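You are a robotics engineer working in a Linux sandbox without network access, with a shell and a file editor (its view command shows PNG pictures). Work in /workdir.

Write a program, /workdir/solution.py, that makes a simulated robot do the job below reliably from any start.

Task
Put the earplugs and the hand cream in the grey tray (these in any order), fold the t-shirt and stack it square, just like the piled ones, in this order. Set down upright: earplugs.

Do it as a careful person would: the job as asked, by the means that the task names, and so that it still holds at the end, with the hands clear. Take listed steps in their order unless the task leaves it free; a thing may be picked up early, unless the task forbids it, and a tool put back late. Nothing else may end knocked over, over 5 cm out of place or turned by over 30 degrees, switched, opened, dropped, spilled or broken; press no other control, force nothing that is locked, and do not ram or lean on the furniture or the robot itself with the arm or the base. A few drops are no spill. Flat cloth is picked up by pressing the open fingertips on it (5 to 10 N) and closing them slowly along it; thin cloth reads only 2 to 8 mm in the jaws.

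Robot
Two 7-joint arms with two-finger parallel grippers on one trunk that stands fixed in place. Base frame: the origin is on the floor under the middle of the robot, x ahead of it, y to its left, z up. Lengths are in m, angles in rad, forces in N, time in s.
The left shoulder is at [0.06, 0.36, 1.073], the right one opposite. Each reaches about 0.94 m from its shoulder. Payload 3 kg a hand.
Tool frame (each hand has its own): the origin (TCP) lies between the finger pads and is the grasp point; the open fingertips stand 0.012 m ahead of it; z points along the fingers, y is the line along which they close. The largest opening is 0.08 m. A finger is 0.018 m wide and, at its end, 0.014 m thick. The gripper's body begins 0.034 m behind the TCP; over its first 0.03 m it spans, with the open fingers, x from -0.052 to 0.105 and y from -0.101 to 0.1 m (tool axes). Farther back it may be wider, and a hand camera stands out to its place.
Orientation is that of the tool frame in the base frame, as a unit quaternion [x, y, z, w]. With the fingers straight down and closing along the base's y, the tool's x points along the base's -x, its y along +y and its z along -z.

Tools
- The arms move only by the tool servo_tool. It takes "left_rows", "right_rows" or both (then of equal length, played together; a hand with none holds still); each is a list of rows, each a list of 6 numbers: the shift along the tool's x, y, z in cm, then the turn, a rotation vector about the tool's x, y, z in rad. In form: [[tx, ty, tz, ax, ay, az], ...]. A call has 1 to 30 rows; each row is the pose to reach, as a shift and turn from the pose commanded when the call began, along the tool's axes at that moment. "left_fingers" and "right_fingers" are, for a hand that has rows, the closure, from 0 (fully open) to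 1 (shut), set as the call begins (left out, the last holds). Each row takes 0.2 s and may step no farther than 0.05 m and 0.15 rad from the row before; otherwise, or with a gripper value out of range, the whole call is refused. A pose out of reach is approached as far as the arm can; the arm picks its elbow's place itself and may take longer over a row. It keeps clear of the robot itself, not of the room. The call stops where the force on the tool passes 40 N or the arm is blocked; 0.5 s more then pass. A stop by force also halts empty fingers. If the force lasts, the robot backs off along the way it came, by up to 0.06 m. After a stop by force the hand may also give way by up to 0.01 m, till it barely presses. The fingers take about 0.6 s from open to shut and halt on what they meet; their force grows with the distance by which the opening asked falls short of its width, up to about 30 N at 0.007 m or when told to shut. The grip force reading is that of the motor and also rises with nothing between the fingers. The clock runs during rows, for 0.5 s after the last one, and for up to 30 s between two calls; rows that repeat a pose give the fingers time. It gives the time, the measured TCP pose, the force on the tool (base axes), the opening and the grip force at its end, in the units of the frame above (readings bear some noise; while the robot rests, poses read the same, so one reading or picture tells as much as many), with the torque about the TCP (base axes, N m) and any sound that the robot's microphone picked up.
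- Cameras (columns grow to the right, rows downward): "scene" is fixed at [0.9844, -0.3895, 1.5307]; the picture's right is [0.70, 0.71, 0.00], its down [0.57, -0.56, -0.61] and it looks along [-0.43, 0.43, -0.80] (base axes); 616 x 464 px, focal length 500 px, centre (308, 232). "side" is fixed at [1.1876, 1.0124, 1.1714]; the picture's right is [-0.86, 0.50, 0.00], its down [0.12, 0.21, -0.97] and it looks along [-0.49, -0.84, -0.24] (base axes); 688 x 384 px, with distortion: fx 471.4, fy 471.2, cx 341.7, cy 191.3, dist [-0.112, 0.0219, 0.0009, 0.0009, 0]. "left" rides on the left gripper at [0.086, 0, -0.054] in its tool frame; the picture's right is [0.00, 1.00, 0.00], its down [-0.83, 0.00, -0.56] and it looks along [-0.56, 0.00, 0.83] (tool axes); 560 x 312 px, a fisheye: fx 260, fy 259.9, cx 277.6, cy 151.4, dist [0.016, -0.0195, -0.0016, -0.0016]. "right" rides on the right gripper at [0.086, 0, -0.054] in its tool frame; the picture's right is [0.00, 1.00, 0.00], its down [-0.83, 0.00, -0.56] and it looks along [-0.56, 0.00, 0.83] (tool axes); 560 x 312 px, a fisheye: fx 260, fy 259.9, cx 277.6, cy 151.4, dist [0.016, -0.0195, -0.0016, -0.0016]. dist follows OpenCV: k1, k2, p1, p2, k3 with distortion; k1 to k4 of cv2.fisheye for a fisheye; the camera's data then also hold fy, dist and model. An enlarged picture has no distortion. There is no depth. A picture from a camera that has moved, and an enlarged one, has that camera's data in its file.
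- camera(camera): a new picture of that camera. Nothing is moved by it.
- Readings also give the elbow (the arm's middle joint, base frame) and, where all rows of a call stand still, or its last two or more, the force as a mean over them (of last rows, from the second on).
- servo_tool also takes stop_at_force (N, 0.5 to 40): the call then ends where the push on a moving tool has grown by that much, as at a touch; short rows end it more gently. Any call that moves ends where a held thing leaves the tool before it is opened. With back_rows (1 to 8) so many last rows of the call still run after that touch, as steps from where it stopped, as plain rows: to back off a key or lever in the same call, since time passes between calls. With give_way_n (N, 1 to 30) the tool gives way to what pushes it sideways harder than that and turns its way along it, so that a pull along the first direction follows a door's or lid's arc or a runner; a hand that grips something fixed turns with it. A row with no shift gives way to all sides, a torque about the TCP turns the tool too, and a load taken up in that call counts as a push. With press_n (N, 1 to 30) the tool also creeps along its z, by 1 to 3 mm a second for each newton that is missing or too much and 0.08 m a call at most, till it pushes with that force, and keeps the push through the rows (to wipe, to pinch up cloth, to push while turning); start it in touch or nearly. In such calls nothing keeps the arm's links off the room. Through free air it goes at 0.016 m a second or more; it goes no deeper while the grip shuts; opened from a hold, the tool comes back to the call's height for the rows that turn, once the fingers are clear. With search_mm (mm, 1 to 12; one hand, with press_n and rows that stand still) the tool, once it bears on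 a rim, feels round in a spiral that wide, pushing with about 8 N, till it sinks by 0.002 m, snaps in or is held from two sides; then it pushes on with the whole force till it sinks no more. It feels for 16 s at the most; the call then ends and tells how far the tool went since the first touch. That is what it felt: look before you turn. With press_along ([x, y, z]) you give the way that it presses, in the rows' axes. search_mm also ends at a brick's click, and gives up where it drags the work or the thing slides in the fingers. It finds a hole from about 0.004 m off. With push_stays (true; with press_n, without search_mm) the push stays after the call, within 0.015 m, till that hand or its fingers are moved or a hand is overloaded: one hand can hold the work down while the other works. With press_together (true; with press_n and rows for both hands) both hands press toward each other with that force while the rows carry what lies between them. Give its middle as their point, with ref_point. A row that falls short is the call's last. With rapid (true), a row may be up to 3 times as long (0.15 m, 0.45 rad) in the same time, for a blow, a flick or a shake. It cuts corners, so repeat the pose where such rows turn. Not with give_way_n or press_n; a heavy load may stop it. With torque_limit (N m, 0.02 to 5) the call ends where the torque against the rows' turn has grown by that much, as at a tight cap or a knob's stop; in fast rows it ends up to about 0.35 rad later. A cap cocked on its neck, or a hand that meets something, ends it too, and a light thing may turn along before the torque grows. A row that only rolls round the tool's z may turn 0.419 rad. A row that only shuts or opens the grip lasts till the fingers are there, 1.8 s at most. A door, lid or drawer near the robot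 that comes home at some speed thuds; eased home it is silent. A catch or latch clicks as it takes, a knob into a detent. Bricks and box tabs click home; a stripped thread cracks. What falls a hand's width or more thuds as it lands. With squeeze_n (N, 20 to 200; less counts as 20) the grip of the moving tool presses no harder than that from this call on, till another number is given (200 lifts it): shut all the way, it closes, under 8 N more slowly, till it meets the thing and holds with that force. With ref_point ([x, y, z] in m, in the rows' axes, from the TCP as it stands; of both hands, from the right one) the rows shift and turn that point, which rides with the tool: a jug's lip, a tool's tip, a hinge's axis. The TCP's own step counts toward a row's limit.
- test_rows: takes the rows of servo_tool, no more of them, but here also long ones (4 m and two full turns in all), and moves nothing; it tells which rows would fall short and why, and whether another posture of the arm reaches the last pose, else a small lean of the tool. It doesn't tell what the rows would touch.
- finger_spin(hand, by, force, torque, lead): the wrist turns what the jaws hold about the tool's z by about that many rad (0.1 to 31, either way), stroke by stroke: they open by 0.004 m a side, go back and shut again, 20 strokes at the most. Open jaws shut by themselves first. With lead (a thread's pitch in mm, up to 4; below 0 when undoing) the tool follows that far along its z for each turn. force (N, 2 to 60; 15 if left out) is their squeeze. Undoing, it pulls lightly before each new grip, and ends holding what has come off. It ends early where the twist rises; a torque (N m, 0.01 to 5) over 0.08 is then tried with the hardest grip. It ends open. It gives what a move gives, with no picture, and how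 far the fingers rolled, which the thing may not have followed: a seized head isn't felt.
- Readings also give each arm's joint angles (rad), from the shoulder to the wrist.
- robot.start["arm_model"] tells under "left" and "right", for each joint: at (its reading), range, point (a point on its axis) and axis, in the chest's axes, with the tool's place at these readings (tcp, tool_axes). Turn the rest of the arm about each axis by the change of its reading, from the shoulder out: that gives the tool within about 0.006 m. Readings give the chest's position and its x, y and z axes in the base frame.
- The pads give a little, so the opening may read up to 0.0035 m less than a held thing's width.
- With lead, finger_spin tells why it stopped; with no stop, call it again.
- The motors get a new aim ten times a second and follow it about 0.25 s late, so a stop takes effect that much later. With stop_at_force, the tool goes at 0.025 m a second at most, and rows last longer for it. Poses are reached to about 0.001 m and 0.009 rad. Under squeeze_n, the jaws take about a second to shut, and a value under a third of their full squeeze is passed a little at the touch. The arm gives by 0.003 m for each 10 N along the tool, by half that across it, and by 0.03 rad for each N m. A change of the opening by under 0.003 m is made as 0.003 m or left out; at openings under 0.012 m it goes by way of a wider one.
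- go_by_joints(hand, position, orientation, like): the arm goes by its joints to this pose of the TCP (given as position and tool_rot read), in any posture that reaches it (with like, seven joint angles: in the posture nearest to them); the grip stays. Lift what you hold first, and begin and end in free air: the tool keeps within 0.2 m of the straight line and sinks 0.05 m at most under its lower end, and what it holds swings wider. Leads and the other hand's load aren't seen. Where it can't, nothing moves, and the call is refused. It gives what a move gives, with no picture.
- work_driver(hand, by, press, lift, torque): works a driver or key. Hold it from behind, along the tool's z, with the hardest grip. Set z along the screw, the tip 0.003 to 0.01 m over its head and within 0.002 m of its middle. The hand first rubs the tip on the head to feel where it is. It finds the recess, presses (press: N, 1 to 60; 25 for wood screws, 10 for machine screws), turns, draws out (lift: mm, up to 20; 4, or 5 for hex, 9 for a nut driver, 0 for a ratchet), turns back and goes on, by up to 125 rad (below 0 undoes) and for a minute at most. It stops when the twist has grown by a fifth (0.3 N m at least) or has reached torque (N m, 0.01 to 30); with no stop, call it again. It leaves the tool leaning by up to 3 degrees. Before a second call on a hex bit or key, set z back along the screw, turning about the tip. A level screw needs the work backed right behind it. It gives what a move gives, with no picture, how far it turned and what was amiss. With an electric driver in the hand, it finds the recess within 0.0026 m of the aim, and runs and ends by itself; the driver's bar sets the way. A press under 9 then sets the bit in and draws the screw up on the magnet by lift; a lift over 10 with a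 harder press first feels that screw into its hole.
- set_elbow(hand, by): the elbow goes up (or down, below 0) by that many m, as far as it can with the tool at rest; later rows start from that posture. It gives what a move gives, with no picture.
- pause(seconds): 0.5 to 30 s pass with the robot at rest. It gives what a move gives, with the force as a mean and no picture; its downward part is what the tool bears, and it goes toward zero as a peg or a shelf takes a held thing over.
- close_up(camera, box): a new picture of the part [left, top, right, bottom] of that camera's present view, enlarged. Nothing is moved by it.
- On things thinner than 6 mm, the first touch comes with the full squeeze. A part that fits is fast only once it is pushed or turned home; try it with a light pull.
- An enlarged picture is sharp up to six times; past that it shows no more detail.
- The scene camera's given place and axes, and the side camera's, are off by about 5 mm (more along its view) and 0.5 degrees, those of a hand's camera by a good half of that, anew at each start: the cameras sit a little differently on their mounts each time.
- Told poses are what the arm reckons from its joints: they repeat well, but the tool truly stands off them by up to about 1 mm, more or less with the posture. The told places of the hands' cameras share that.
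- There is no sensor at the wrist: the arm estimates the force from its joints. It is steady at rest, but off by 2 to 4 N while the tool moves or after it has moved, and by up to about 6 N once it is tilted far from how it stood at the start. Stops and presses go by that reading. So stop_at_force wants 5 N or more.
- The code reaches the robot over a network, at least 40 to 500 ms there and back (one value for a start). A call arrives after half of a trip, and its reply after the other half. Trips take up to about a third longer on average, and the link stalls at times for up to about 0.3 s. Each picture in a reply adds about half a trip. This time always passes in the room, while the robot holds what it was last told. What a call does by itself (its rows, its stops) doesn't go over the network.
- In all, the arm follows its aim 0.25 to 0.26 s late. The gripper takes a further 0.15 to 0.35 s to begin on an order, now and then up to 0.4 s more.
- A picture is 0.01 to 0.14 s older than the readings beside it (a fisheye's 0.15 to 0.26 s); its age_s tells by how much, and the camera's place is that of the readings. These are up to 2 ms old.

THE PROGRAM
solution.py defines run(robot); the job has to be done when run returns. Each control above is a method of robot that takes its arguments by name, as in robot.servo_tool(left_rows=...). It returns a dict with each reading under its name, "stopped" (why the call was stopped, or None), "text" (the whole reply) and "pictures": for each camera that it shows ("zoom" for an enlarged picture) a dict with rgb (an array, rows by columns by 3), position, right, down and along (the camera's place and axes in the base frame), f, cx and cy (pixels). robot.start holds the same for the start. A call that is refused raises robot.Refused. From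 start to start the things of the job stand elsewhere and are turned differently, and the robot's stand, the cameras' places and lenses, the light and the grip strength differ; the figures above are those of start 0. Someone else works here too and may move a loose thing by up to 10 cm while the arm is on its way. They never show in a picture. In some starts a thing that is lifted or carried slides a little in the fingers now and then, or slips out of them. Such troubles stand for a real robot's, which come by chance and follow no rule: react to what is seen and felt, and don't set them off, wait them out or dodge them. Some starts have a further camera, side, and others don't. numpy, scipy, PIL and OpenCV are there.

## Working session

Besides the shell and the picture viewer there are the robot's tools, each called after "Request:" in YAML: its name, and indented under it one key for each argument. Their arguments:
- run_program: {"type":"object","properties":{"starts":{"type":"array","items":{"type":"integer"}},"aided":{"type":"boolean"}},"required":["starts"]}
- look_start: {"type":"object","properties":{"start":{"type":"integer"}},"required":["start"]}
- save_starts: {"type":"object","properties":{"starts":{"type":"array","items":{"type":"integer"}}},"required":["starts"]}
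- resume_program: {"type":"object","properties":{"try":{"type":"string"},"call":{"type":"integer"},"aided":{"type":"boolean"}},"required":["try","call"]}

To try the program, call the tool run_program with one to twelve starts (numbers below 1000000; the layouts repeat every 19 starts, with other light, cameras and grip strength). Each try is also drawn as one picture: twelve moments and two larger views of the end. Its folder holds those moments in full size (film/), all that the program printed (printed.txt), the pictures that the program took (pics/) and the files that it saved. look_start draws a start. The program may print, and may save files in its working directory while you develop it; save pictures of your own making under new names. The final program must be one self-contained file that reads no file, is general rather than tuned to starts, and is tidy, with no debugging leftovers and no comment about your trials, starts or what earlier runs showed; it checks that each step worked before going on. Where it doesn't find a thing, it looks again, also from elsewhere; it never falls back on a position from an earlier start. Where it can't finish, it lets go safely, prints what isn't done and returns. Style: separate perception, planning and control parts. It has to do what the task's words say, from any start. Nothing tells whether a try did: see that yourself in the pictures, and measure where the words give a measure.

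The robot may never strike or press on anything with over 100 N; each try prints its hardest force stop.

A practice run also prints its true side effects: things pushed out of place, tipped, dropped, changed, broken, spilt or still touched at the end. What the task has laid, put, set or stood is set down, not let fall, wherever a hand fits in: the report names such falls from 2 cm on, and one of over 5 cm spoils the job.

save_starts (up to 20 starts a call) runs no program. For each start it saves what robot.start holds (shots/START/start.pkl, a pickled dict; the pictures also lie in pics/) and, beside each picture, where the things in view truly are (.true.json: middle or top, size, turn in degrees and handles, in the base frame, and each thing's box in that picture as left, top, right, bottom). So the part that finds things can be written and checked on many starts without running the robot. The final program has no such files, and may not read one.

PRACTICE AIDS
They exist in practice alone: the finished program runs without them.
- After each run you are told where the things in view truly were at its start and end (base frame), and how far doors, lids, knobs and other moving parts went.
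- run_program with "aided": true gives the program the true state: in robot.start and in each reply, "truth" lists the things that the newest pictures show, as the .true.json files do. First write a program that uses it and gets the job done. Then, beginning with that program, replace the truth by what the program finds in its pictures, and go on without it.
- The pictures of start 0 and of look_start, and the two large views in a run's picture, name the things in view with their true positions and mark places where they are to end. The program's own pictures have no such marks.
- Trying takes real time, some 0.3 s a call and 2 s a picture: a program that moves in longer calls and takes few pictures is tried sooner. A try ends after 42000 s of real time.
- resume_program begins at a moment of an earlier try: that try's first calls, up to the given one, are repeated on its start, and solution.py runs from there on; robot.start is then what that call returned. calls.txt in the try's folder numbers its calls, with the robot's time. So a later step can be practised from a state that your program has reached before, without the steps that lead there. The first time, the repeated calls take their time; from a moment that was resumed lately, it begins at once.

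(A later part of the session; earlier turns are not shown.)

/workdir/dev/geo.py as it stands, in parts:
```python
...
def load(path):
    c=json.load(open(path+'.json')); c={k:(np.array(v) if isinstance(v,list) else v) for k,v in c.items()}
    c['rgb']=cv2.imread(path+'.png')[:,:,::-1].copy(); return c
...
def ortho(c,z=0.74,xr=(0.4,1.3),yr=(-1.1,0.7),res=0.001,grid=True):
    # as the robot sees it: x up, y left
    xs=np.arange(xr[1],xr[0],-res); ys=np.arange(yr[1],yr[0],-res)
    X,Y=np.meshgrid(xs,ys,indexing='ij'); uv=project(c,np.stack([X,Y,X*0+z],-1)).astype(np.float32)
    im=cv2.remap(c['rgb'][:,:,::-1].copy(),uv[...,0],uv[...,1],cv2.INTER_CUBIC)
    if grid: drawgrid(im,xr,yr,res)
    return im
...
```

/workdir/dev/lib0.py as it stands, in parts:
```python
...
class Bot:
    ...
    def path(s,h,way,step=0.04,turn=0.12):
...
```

Request:
run_program:
  starts: [0,1,2,3,4,5,6,7,8,9,10,11]
  aided: true

```text
start 0: the program ran to its end; ended at 6 s after 5 calls; force stops 0; side effects: none; picture: runs/016_start0/film.png
truly, at the start (base frame, m): earplugs middle [0.654, -0.022, 0.763], turned -98.0 degrees; grey tray top [0.703, 0.239, 0.744], turned -80.0 degrees; hand cream middle [0.748, 0.084, 0.755], turned -23.0 degrees; work t-shirt middle [0.79, -0.241, 0.757], its own corners (two of the hem, then the upper outer ends) [[0.758, -0.388, 0.742], [0.78, -0.382, 0.741], [0.596, -0.181, 0.741], [0.687, -0.274, 0.746]], the middle of its top edge [0.854, 0.012, 0.746], 32% lying open; grey tray middle [0.703, 0.239, 0.752], turned -80.0 degrees
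truly, at the end (base frame, m): earplugs middle [0.654, -0.022, 0.763], turned -98.0 degrees; grey tray top [0.703, 0.239, 0.744], turned -80.0 degrees; hand cream middle [0.748, 0.084, 0.755], turned -23.0 degrees; work t-shirt middle [0.79, -0.241, 0.757], its own corners (two of the hem, then the upper outer ends) [[0.758, -0.388, 0.742], [0.78, -0.382, 0.741], [0.596, -0.181, 0.741], [0.687, -0.274, 0.746]], the middle of its top edge [0.854, 0.012, 0.746], 32% lying open

start 1: the program ran to its end; ended at 7 s after 5 calls; force stops 0; side effects: none; picture: runs/016_start1/film.png
truly, at the start (base frame, m): earplugs middle [0.695, 0.133, 0.763], turned 73.0 degrees; grey tray top [0.749, 0.291, 0.744], turned -111.0 degrees; hand cream middle [0.826, 0.143, 0.755], turned -92.0 degrees; work t-shirt middle [0.79, -0.191, 0.757], its own corners (two of the hem, then the upper outer ends) [[0.758, -0.338, 0.742], [0.78, -0.332, 0.741], [0.596, -0.131, 0.741], [0.687, -0.224, 0.746]], the middle of its top edge [0.854, 0.062, 0.746], 32% lying open; grey tray middle [0.749, 0.291, 0.752], turned -111.0 degrees
truly, at the end (base frame, m): earplugs middle [0.695, 0.133, 0.763], turned 73.0 degrees; grey tray top [0.749, 0.291, 0.744], turned -111.0 degrees; hand cream middle [0.826, 0.143, 0.755], turned -92.0 degrees; work t-shirt middle [0.79, -0.191, 0.757], its own corners (two of the hem, then the upper outer ends) [[0.758, -0.338, 0.742], [0.78, -0.332, 0.741], [0.596, -0.131, 0.741], [0.687, -0.224, 0.746]], the middle of its top edge [0.854, 0.062, 0.746], 32% lying open

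start 2: the program ran to its end; ended at 7 s after 5 calls; force stops 0; side effects: none; picture: runs/016_start2/film.png
truly, at the start (base frame, m): earplugs middle [0.732, 0.127, 0.763], turned -65.0 degrees; grey tray top [0.722, 0.231, 0.744], turned -95.0 degrees; hand cream middle [0.617, -0.008, 0.755], turned -104.0 degrees; work t-shirt middle [0.79, -0.241, 0.757], its own corners (two of the hem, then the upper outer ends) [[0.758, -0.388, 0.742], [0.78, -0.382, 0.741], [0.596, -0.181, 0.741], [0.687, -0.274, 0.746]], the middle of its top edge [0.854, 0.012, 0.746], 32% lying open; grey tray middle [0.722, 0.231, 0.752], turned -95.0 degrees
truly, at the end (base frame, m): earplugs middle [0.732, 0.127, 0.763], turned -65.0 degrees; grey tray top [0.722, 0.231, 0.744], turned -95.0 degrees; hand cream middle [0.617, -0.008, 0.755], turned -104.0 degrees; work t-shirt middle [0.79, -0.241, 0.757], its own corners (two of the hem, then the upper outer ends) [[0.758, -0.388, 0.742], [0.78, -0.382, 0.741], [0.596, -0.181, 0.741], [0.687, -0.274, 0.746]], the middle of its top edge [0.854, 0.012, 0.746], 32% lying open

start 3: the program ran to its end; ended at 5 s after 5 calls; force stops 0; side effects: none; picture: runs/016_start3/film.png
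truly, at the start (base frame, m): earplugs middle [0.603, -0.047, 0.763], turned -114.0 degrees; grey tray top [0.799, 0.187, 0.744], turned -117.0 degrees; hand cream middle [0.71, 0.01, 0.755], turned 18.0 degrees; work t-shirt middle [0.79, -0.291, 0.757], its own corners (two of the hem, then the upper outer ends) [[0.758, -0.438, 0.742], [0.78, -0.432, 0.741], [0.596, -0.231, 0.741], [0.687, -0.324, 0.746]], the middle of its top edge [0.854, -0.038, 0.746], 32% lying open; grey tray middle [0.799, 0.187, 0.752], turned -117.0 degrees
truly, at the end (base frame, m): earplugs middle [0.603, -0.047, 0.763], turned -114.0 degrees; grey tray top [0.799, 0.187, 0.744], turned -117.0 degrees; hand cream middle [0.71, 0.01, 0.755], turned 18.0 degrees; work t-shirt middle [0.79, -0.291, 0.757], its own corners (two of the hem, then the upper outer ends) [[0.758, -0.438, 0.742], [0.78, -0.432, 0.741], [0.596, -0.231, 0.741], [0.687, -0.324, 0.746]], the middle of its top edge [0.854, -0.038, 0.746], 32% lying open

start 4: the program ran to its end; ended at 7 s after 5 calls; force stops 0; side effects: none; picture: runs/016_start4/film.png
truly, at the start (base frame, m): earplugs middle [0.665, 0.151, 0.763], turned -108.0 degrees; grey tray top [0.677, 0.341, 0.744], turned -81.0 degrees; hand cream middle [0.786, 0.206, 0.755], turned -165.0 degrees; work t-shirt middle [0.79, -0.141, 0.757], its own corners (two of the hem, then the upper outer ends) [[0.758, -0.288, 0.742], [0.78, -0.282, 0.741], [0.596, -0.081, 0.741], [0.687, -0.174, 0.746]], the middle of its top edge [0.854, 0.112, 0.746], 32% lying open; grey tray middle [0.677, 0.341, 0.752], turned -81.0 degrees
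truly, at the end (base frame, m): earplugs middle [0.665, 0.151, 0.763], turned -108.0 degrees; grey tray top [0.677, 0.341, 0.744], turned -81.0 degrees; hand cream middle [0.786, 0.206, 0.755], turned -165.0 degrees; work t-shirt middle [0.79, -0.141, 0.757], its own corners (two of the hem, then the upper outer ends) [[0.758, -0.288, 0.742], [0.78, -0.282, 0.741], [0.596, -0.081, 0.741], [0.687, -0.174, 0.746]], the middle of its top edge [0.854, 0.112, 0.746], 32% lying open

start 5: the program ran to its end; ended at 6 s after 5 calls; force stops 0; side effects: none; picture: runs/016_start5/film.png
truly, at the start (base frame, m): earplugs middle [0.615, 0.191, 0.763], turned -97.0 degrees; grey tray top [0.741, 0.364, 0.744], turned -64.0 degrees; hand cream middle [0.7, 0.216, 0.755], turned -97.0 degrees; work t-shirt middle [0.79, -0.141, 0.757], its own corners (two of the hem, then the upper outer ends) [[0.758, -0.288, 0.742], [0.78, -0.282, 0.741], [0.596, -0.081, 0.741], [0.687, -0.174, 0.746]], the middle of its top edge [0.854, 0.112, 0.746], 32% lying open; grey tray middle [0.741, 0.364, 0.752], turned -64.0 degrees
truly, at the end (base frame, m): earplugs middle [0.615, 0.191, 0.763], turned -97.0 degrees; grey tray top [0.741, 0.364, 0.744], turned -64.0 degrees; hand cream middle [0.7, 0.216, 0.755], turned -97.0 degrees; work t-shirt middle [0.79, -0.141, 0.757], its own corners (two of the hem, then the upper outer ends) [[0.758, -0.288, 0.742], [0.78, -0.282, 0.741], [0.596, -0.081, 0.741], [0.687, -0.174, 0.746]], the middle of its top edge [0.854, 0.112, 0.746], 32% lying open

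start 6: the program ran to its end; ended at 6 s after 5 calls; force stops 0; side effects: none; picture: runs/016_start6/film.png
truly, at the start (base frame, m): earplugs middle [0.629, -0.076, 0.763], turned 23.0 degrees; grey tray top [0.709, 0.187, 0.744], turned -104.0 degrees; hand cream middle [0.687, 0.001, 0.755], turned 177.0 degrees; work t-shirt middle [0.79, -0.291, 0.757], its own corners (two of the hem, then the upper outer ends) [[0.758, -0.438, 0.742], [0.78, -0.432, 0.741], [0.596, -0.231, 0.741], [0.687, -0.324, 0.746]], the middle of its top edge [0.854, -0.038, 0.746], 32% lying open; grey tray middle [0.709, 0.187, 0.752], turned -104.0 degrees
truly, at the end (base frame, m): earplugs middle [0.629, -0.076, 0.763], turned 23.0 degrees; grey tray top [0.709, 0.187, 0.744], turned -104.0 degrees; hand cream middle [0.687, 0.001, 0.755], turned 177.0 degrees; work t-shirt middle [0.79, -0.291, 0.757], its own corners (two of the hem, then the upper outer ends) [[0.758, -0.438, 0.742], [0.78, -0.432, 0.741], [0.596, -0.231, 0.741], [0.687, -0.324, 0.746]], the middle of its top edge [0.854, -0.038, 0.746], 32% lying open; grey tray middle [0.709, 0.187, 0.752], turned -104.0 degrees

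start 7: the program ran to its end; ended at 7 s after 5 calls; force stops 0; side effects: none; picture: runs/016_start7/film.png
truly, at the start (base frame, m): earplugs middle [0.607, 0.073, 0.763], turned 159.0 degrees; grey tray top [0.708, 0.238, 0.744], turned -92.0 degrees; hand cream middle [0.619, -0.01, 0.755], turned -116.0 degrees; work t-shirt middle [0.79, -0.241, 0.757], its own corners (two of the hem, then the upper outer ends) [[0.758, -0.388, 0.742], [0.78, -0.382, 0.741], [0.596, -0.181, 0.741], [0.687, -0.274, 0.746]], the middle of its top edge [0.854, 0.012, 0.746], 32% lying open; grey tray middle [0.708, 0.238, 0.752], turned -92.0 degrees
truly, at the end (base frame, m): earplugs middle [0.607, 0.073, 0.763], turned 159.0 degrees; grey tray top [0.708, 0.238, 0.744], turned -92.0 degrees; hand cream middle [0.619, -0.01, 0.755], turned -116.0 degrees; work t-shirt middle [0.79, -0.241, 0.757], its own corners (two of the hem, then the upper outer ends) [[0.758, -0.388, 0.742], [0.78, -0.382, 0.741], [0.596, -0.181, 0.741], [0.687, -0.274, 0.746]], the middle of its top edge [0.854, 0.012, 0.746], 32% lying open

start 8: the program ran to its end; ended at 5 s after 5 calls; force stops 0; side effects: none; picture: runs/016_start8/film.png
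truly, at the start (base frame, m): earplugs middle [0.728, 0.065, 0.763], turned 14.0 degrees; grey tray top [0.764, 0.245, 0.744], turned -97.0 degrees; hand cream middle [0.634, 0.041, 0.755], turned 178.0 degrees; work t-shirt middle [0.79, -0.241, 0.757], its own corners (two of the hem, then the upper outer ends) [[0.758, -0.388, 0.742], [0.78, -0.382, 0.741], [0.596, -0.181, 0.741], [0.687, -0.274, 0.746]], the middle of its top edge [0.854, 0.012, 0.746], 32% lying open; grey tray middle [0.764, 0.245, 0.752], turned -97.0 degrees
truly, at the end (base frame, m): earplugs middle [0.728, 0.065, 0.763], turned 14.0 degrees; grey tray top [0.764, 0.245, 0.744], turned -97.0 degrees; hand cream middle [0.634, 0.041, 0.755], turned 178.0 degrees; work t-shirt middle [0.79, -0.241, 0.757], its own corners (two of the hem, then the upper outer ends) [[0.758, -0.388, 0.742], [0.78, -0.382, 0.741], [0.596, -0.181, 0.741], [0.687, -0.274, 0.746]], the middle of its top edge [0.854, 0.012, 0.746], 32% lying open

start 9: the program ran to its end; ended at 8 s after 5 calls; force stops 0; side effects: none; picture: runs/016_start9/film.png
truly, at the start (base frame, m): earplugs middle [0.639, -0.041, 0.763], turned 42.0 degrees; grey tray top [0.81, 0.223, 0.744], turned -118.0 degrees; hand cream middle [0.771, 0.092, 0.755], turned -168.0 degrees; work t-shirt middle [0.79, -0.291, 0.757], its own corners (two of the hem, then the upper outer ends) [[0.758, -0.438, 0.742], [0.78, -0.432, 0.741], [0.596, -0.231, 0.741], [0.687, -0.324, 0.746]], the middle of its top edge [0.854, -0.038, 0.746], 32% lying open
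truly, at the end (base frame, m): earplugs middle [0.639, -0.041, 0.763], turned 42.0 degrees; grey tray top [0.81, 0.223, 0.744], turned -118.0 degrees; hand cream middle [0.771, 0.092, 0.755], turned -168.0 degrees; work t-shirt middle [0.79, -0.291, 0.757], its own corners (two of the hem, then the upper outer ends) [[0.758, -0.438, 0.742], [0.78, -0.432, 0.741], [0.596, -0.231, 0.741], [0.687, -0.324, 0.746]], the middle of its top edge [0.854, -0.038, 0.746], 32% lying open

start 10: the program ran to its end; ended at 6 s after 5 calls; force stops 0; side effects: none; picture: runs/016_start10/film.png
truly, at the start (base frame, m): earplugs middle [0.613, 0.059, 0.763], turned 1.0 degrees; grey tray top [0.754, 0.183, 0.744], turned -96.0 degrees; hand cream middle [0.765, 0.05, 0.755], turned 58.0 degrees; work t-shirt middle [0.79, -0.291, 0.757], its own corners (two of the hem, then the upper outer ends) [[0.758, -0.438, 0.742], [0.78, -0.432, 0.741], [0.596, -0.231, 0.741], [0.687, -0.324, 0.746]], the middle of its top edge [0.854, -0.038, 0.746], 32% lying open; grey tray middle [0.754, 0.183, 0.752], turned -96.0 degrees
truly, at the end (base frame, m): earplugs middle [0.613, 0.059, 0.763], turned 1.0 degrees; grey tray top [0.754, 0.183, 0.744], turned -96.0 degrees; hand cream middle [0.765, 0.05, 0.755], turned 58.0 degrees; work t-shirt middle [0.79, -0.291, 0.757], its own corners (two of the hem, then the upper outer ends) [[0.758, -0.438, 0.742], [0.78, -0.432, 0.741], [0.596, -0.231, 0.741], [0.687, -0.324, 0.746]], the middle of its top edge [0.854, -0.038, 0.746], 32% lying open

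start 11: the program ran to its end; ended at 6 s after 5 calls; force stops 0; side effects: none; picture: runs/016_start11/film.png
truly, at the start (base frame, m): earplugs middle [0.61, 0.093, 0.763], turned 175.0 degrees; grey tray top [0.767, 0.256, 0.744], turned -93.0 degrees; hand cream middle [0.782, 0.098, 0.755], turned -66.0 degrees; work t-shirt middle [0.79, -0.241, 0.757], its own corners (two of the hem, then the upper outer ends) [[0.758, -0.388, 0.742], [0.78, -0.382, 0.741], [0.596, -0.181, 0.741], [0.687, -0.274, 0.746]], the middle of its top edge [0.854, 0.012, 0.746], 32% lying open; grey tray middle [0.767, 0.256, 0.752], turned -93.0 degrees
truly, at the end (base frame, m): earplugs middle [0.61, 0.093, 0.763], turned 175.0 degrees; grey tray top [0.767, 0.256, 0.744], turned -93.0 degrees; hand cream middle [0.782, 0.098, 0.755], turned -66.0 degrees; work t-shirt middle [0.79, -0.241, 0.757], its own corners (two of the hem, then the upper outer ends) [[0.758, -0.388, 0.742], [0.78, -0.382, 0.741], [0.596, -0.181, 0.741], [0.687, -0.274, 0.746]], the middle of its top edge [0.854, 0.012, 0.746], 32% lying open
```

Request:
run_program:
  starts: [12,13,14,15,16,17,18]
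  aided: true

```text
start 12: the program ran to its end; ended at 8 s after 5 calls; force stops 0; side effects: none; picture: runs/017_start12/film.png
truly, at the start (base frame, m): earplugs middle [0.597, 0.07, 0.763], turned -34.0 degrees; grey tray top [0.658, 0.227, 0.744], turned -78.0 degrees; hand cream middle [0.678, 0.067, 0.755], turned 160.0 degrees; work t-shirt middle [0.79, -0.241, 0.757], its own corners (two of the hem, then the upper outer ends) [[0.758, -0.388, 0.742], [0.78, -0.382, 0.741], [0.596, -0.181, 0.741], [0.687, -0.274, 0.746]], the middle of its top edge [0.854, 0.012, 0.746], 32% lying open; grey tray middle [0.658, 0.227, 0.752], turned -78.0 degrees
truly, at the end (base frame, m): earplugs middle [0.597, 0.07, 0.763], turned -34.0 degrees; grey tray top [0.658, 0.227, 0.744], turned -78.0 degrees; hand cream middle [0.678, 0.067, 0.755], turned 160.0 degrees; work t-shirt middle [0.79, -0.241, 0.757], its own corners (two of the hem, then the upper outer ends) [[0.758, -0.388, 0.742], [0.78, -0.382, 0.741], [0.596, -0.181, 0.741], [0.687, -0.274, 0.746]], the middle of its top edge [0.854, 0.012, 0.746], 32% lying open; grey tray middle [0.658, 0.227, 0.752], turned -78.0 degrees

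start 13: the program ran to its end; ended at 8 s after 5 calls; force stops 0; side effects: none; picture: runs/017_start13/film.png
truly, at the start (base frame, m): earplugs middle [0.586, 0.101, 0.763], turned -82.0 degrees; grey tray top [0.814, 0.237, 0.744], turned -72.0 degrees; hand cream middle [0.797, 0.098, 0.755], turned 12.0 degrees; work t-shirt middle [0.79, -0.241, 0.757], its own corners (two of the hem, then the upper outer ends) [[0.758, -0.388, 0.742], [0.78, -0.382, 0.741], [0.596, -0.181, 0.741], [0.687, -0.274, 0.746]], the middle of its top edge [0.854, 0.012, 0.746], 32% lying open; grey tray middle [0.814, 0.237, 0.752], turned -72.0 degrees
truly, at the end (base frame, m): earplugs middle [0.586, 0.101, 0.763], turned -82.0 degrees; grey tray top [0.814, 0.237, 0.744], turned -72.0 degrees; hand cream middle [0.797, 0.098, 0.755], turned 12.0 degrees; work t-shirt middle [0.79, -0.241, 0.757], its own corners (two of the hem, then the upper outer ends) [[0.758, -0.388, 0.742], [0.78, -0.382, 0.741], [0.596, -0.181, 0.741], [0.687, -0.274, 0.746]], the middle of its top edge [0.854, 0.012, 0.746], 32% lying open

start 14: the program ran to its end; ended at 7 s after 5 calls; force stops 0; side effects: none; picture: runs/017_start14/film.png
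truly, at the start (base frame, m): earplugs middle [0.6, 0.01, 0.763], turned 109.0 degrees; grey tray top [0.784, 0.215, 0.744], turned -112.0 degrees; hand cream middle [0.687, 0.074, 0.755], turned -47.0 degrees; work t-shirt middle [0.79, -0.291, 0.757], its own corners (two of the hem, then the upper outer ends) [[0.758, -0.438, 0.742], [0.78, -0.432, 0.741], [0.596, -0.231, 0.741], [0.687, -0.324, 0.746]], the middle of its top edge [0.854, -0.038, 0.746], 32% lying open; grey tray middle [0.784, 0.215, 0.752], turned -112.0 degrees
truly, at the end (base frame, m): earplugs middle [0.6, 0.01, 0.763], turned 109.0 degrees; grey tray top [0.784, 0.215, 0.744], turned -112.0 degrees; hand cream middle [0.687, 0.074, 0.755], turned -47.0 degrees; work t-shirt middle [0.79, -0.291, 0.757], its own corners (two of the hem, then the upper outer ends) [[0.758, -0.438, 0.742], [0.78, -0.432, 0.741], [0.596, -0.231, 0.741], [0.687, -0.324, 0.746]], the middle of its top edge [0.854, -0.038, 0.746], 32% lying open

start 15: the program ran to its end; ended at 7 s after 5 calls; force stops 0; side effects: none; picture: runs/017_start15/film.png
truly, at the start (base frame, m): earplugs middle [0.6, 0.184, 0.763], turned -35.0 degrees; grey tray top [0.792, 0.315, 0.744], turned -79.0 degrees; hand cream middle [0.726, 0.168, 0.755], turned 162.0 degrees; work t-shirt middle [0.79, -0.191, 0.757], its own corners (two of the hem, then the upper outer ends) [[0.758, -0.338, 0.742], [0.78, -0.332, 0.741], [0.596, -0.131, 0.741], [0.687, -0.224, 0.746]], the middle of its top edge [0.854, 0.062, 0.746], 32% lying open; grey tray middle [0.792, 0.315, 0.752], turned -79.0 degrees
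truly, at the end (base frame, m): earplugs middle [0.6, 0.184, 0.763], turned -35.0 degrees; grey tray top [0.792, 0.315, 0.744], turned -79.0 degrees; hand cream middle [0.726, 0.168, 0.755], turned 162.0 degrees; work t-shirt middle [0.79, -0.191, 0.757], its own corners (two of the hem, then the upper outer ends) [[0.758, -0.338, 0.742], [0.78, -0.332, 0.741], [0.596, -0.131, 0.741], [0.687, -0.224, 0.746]], the middle of its top edge [0.854, 0.062, 0.746], 32% lying open

start 16: the program ran to its end; ended at 7 s after 5 calls; force stops 0; side effects: none; picture: runs/017_start16/film.png
truly, at the start (base frame, m): earplugs middle [0.603, 0.159, 0.763], turned -19.0 degrees; grey tray top [0.76, 0.27, 0.744], turned -86.0 degrees; hand cream middle [0.683, 0.085, 0.755], turned 10.0 degrees; work t-shirt middle [0.79, -0.241, 0.757], its own corners (two of the hem, then the upper outer ends) [[0.758, -0.388, 0.742], [0.78, -0.382, 0.741], [0.596, -0.181, 0.741], [0.687, -0.274, 0.746]], the middle of its top edge [0.854, 0.012, 0.746], 32% lying open; grey tray middle [0.76, 0.27, 0.752], turned -86.0 degrees
truly, at the end (base frame, m): earplugs middle [0.603, 0.159, 0.763], turned -19.0 degrees; grey tray top [0.76, 0.27, 0.744], turned -86.0 degrees; hand cream middle [0.683, 0.085, 0.755], turned 10.0 degrees; work t-shirt middle [0.79, -0.241, 0.757], its own corners (two of the hem, then the upper outer ends) [[0.758, -0.388, 0.742], [0.78, -0.382, 0.741], [0.596, -0.181, 0.741], [0.687, -0.274, 0.746]], the middle of its top edge [0.854, 0.012, 0.746], 32% lying open

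start 17: the program ran to its end; ended at 7 s after 5 calls; force stops 0; side effects: none; picture: runs/017_start17/film.png
truly, at the start (base frame, m): earplugs middle [0.635, 0.217, 0.763], turned -117.0 degrees; grey tray top [0.752, 0.375, 0.744], turned -68.0 degrees; hand cream middle [0.735, 0.216, 0.755], turned 11.0 degrees; work t-shirt middle [0.79, -0.141, 0.757], its own corners (two of the hem, then the upper outer ends) [[0.758, -0.288, 0.742], [0.78, -0.282, 0.741], [0.596, -0.081, 0.741], [0.687, -0.174, 0.746]], the middle of its top edge [0.854, 0.112, 0.746], 32% lying open; grey tray middle [0.752, 0.375, 0.752], turned -68.0 degrees
truly, at the end (base frame, m): earplugs middle [0.635, 0.217, 0.763], turned -117.0 degrees; grey tray top [0.752, 0.375, 0.744], turned -68.0 degrees; hand cream middle [0.735, 0.216, 0.755], turned 11.0 degrees; work t-shirt middle [0.79, -0.141, 0.757], its own corners (two of the hem, then the upper outer ends) [[0.758, -0.288, 0.742], [0.78, -0.282, 0.741], [0.596, -0.081, 0.741], [0.687, -0.174, 0.746]], the middle of its top edge [0.854, 0.112, 0.746], 32% lying open

start 18: the program ran to its end; ended at 6 s after 5 calls; force stops 0; side effects: none; picture: runs/017_start18/film.png
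truly, at the start (base frame, m): earplugs middle [0.61, 0.075, 0.763], turned -83.0 degrees; grey tray top [0.771, 0.18, 0.744], turned -99.0 degrees; hand cream middle [0.618, -0.027, 0.755], turned 0.0 degrees; work t-shirt middle [0.79, -0.291, 0.757], its own corners (two of the hem, then the upper outer ends) [[0.758, -0.438, 0.742], [0.78, -0.432, 0.741], [0.596, -0.231, 0.741], [0.687, -0.324, 0.746]], the middle of its top edge [0.854, -0.038, 0.746], 32% lying open; grey tray middle [0.771, 0.18, 0.752], turned -99.0 degrees
truly, at the end (base frame, m): earplugs middle [0.61, 0.075, 0.763], turned -83.0 degrees; grey tray top [0.771, 0.18, 0.744], turned -99.0 degrees; hand cream middle [0.618, -0.027, 0.755], turned 0.0 degrees; work t-shirt middle [0.79, -0.291, 0.757], its own corners (two of the hem, then the upper outer ends) [[0.758, -0.438, 0.742], [0.78, -0.432, 0.741], [0.596, -0.231, 0.741], [0.687, -0.324, 0.746]], the middle of its top edge [0.854, -0.038, 0.746], 32% lying open
```

```bash
cd /workdir; for r in runs/016_*; do head -1 $r/log.txt | cut -c1-30; done | tr '\n' ';'; python3 - <<'E'
import sys; sys.path.insert(0,'dev')
from geo import *
ims=[]
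for s in range(19):
    f=sorted(glob.glob(f'runs/01[67]_start{s}/pics/*_right.png'))[1]
    a=ortho(load(f[:-4]),0.775,(0.52,1.1),(-0.92,-0.36),0.0016); cv2.putText(a,str(s),(5,a.shape[0]-8),0,0.8,(0,0,255),2); ims.append(a)
ims.append(ims[0]*0)
cv2.imwrite('v/o.png',np.vstack([np.hstack(ims[i:i+5]) for i in range(0,20,5)]))
E
```

```text
[1] move t=2.6 w=54544 | l 0.5;[1] move t=3.5 w=54544 | l 0.5;[1] move t=2.5 w=54524 | l 0.6;[1] move t=2.6 w=54523 | l 0.5;[1] move t=2.9 w=54543 | l 0.5;[1] move t=2.0 w=54525 | l 0.5;[1] move t=2.9 w=54544 | l 0.4;[1] move t=2.8 w=54526 | l 0.5;[1] move t=2.3 w=54543 | l 0.5;[1] move t=3.2 w=54526 | l 0.5;[1] move t=2.4 w=54541 | l 0.5;[1] move t=3.2 w=54526 | l 0.4;
```

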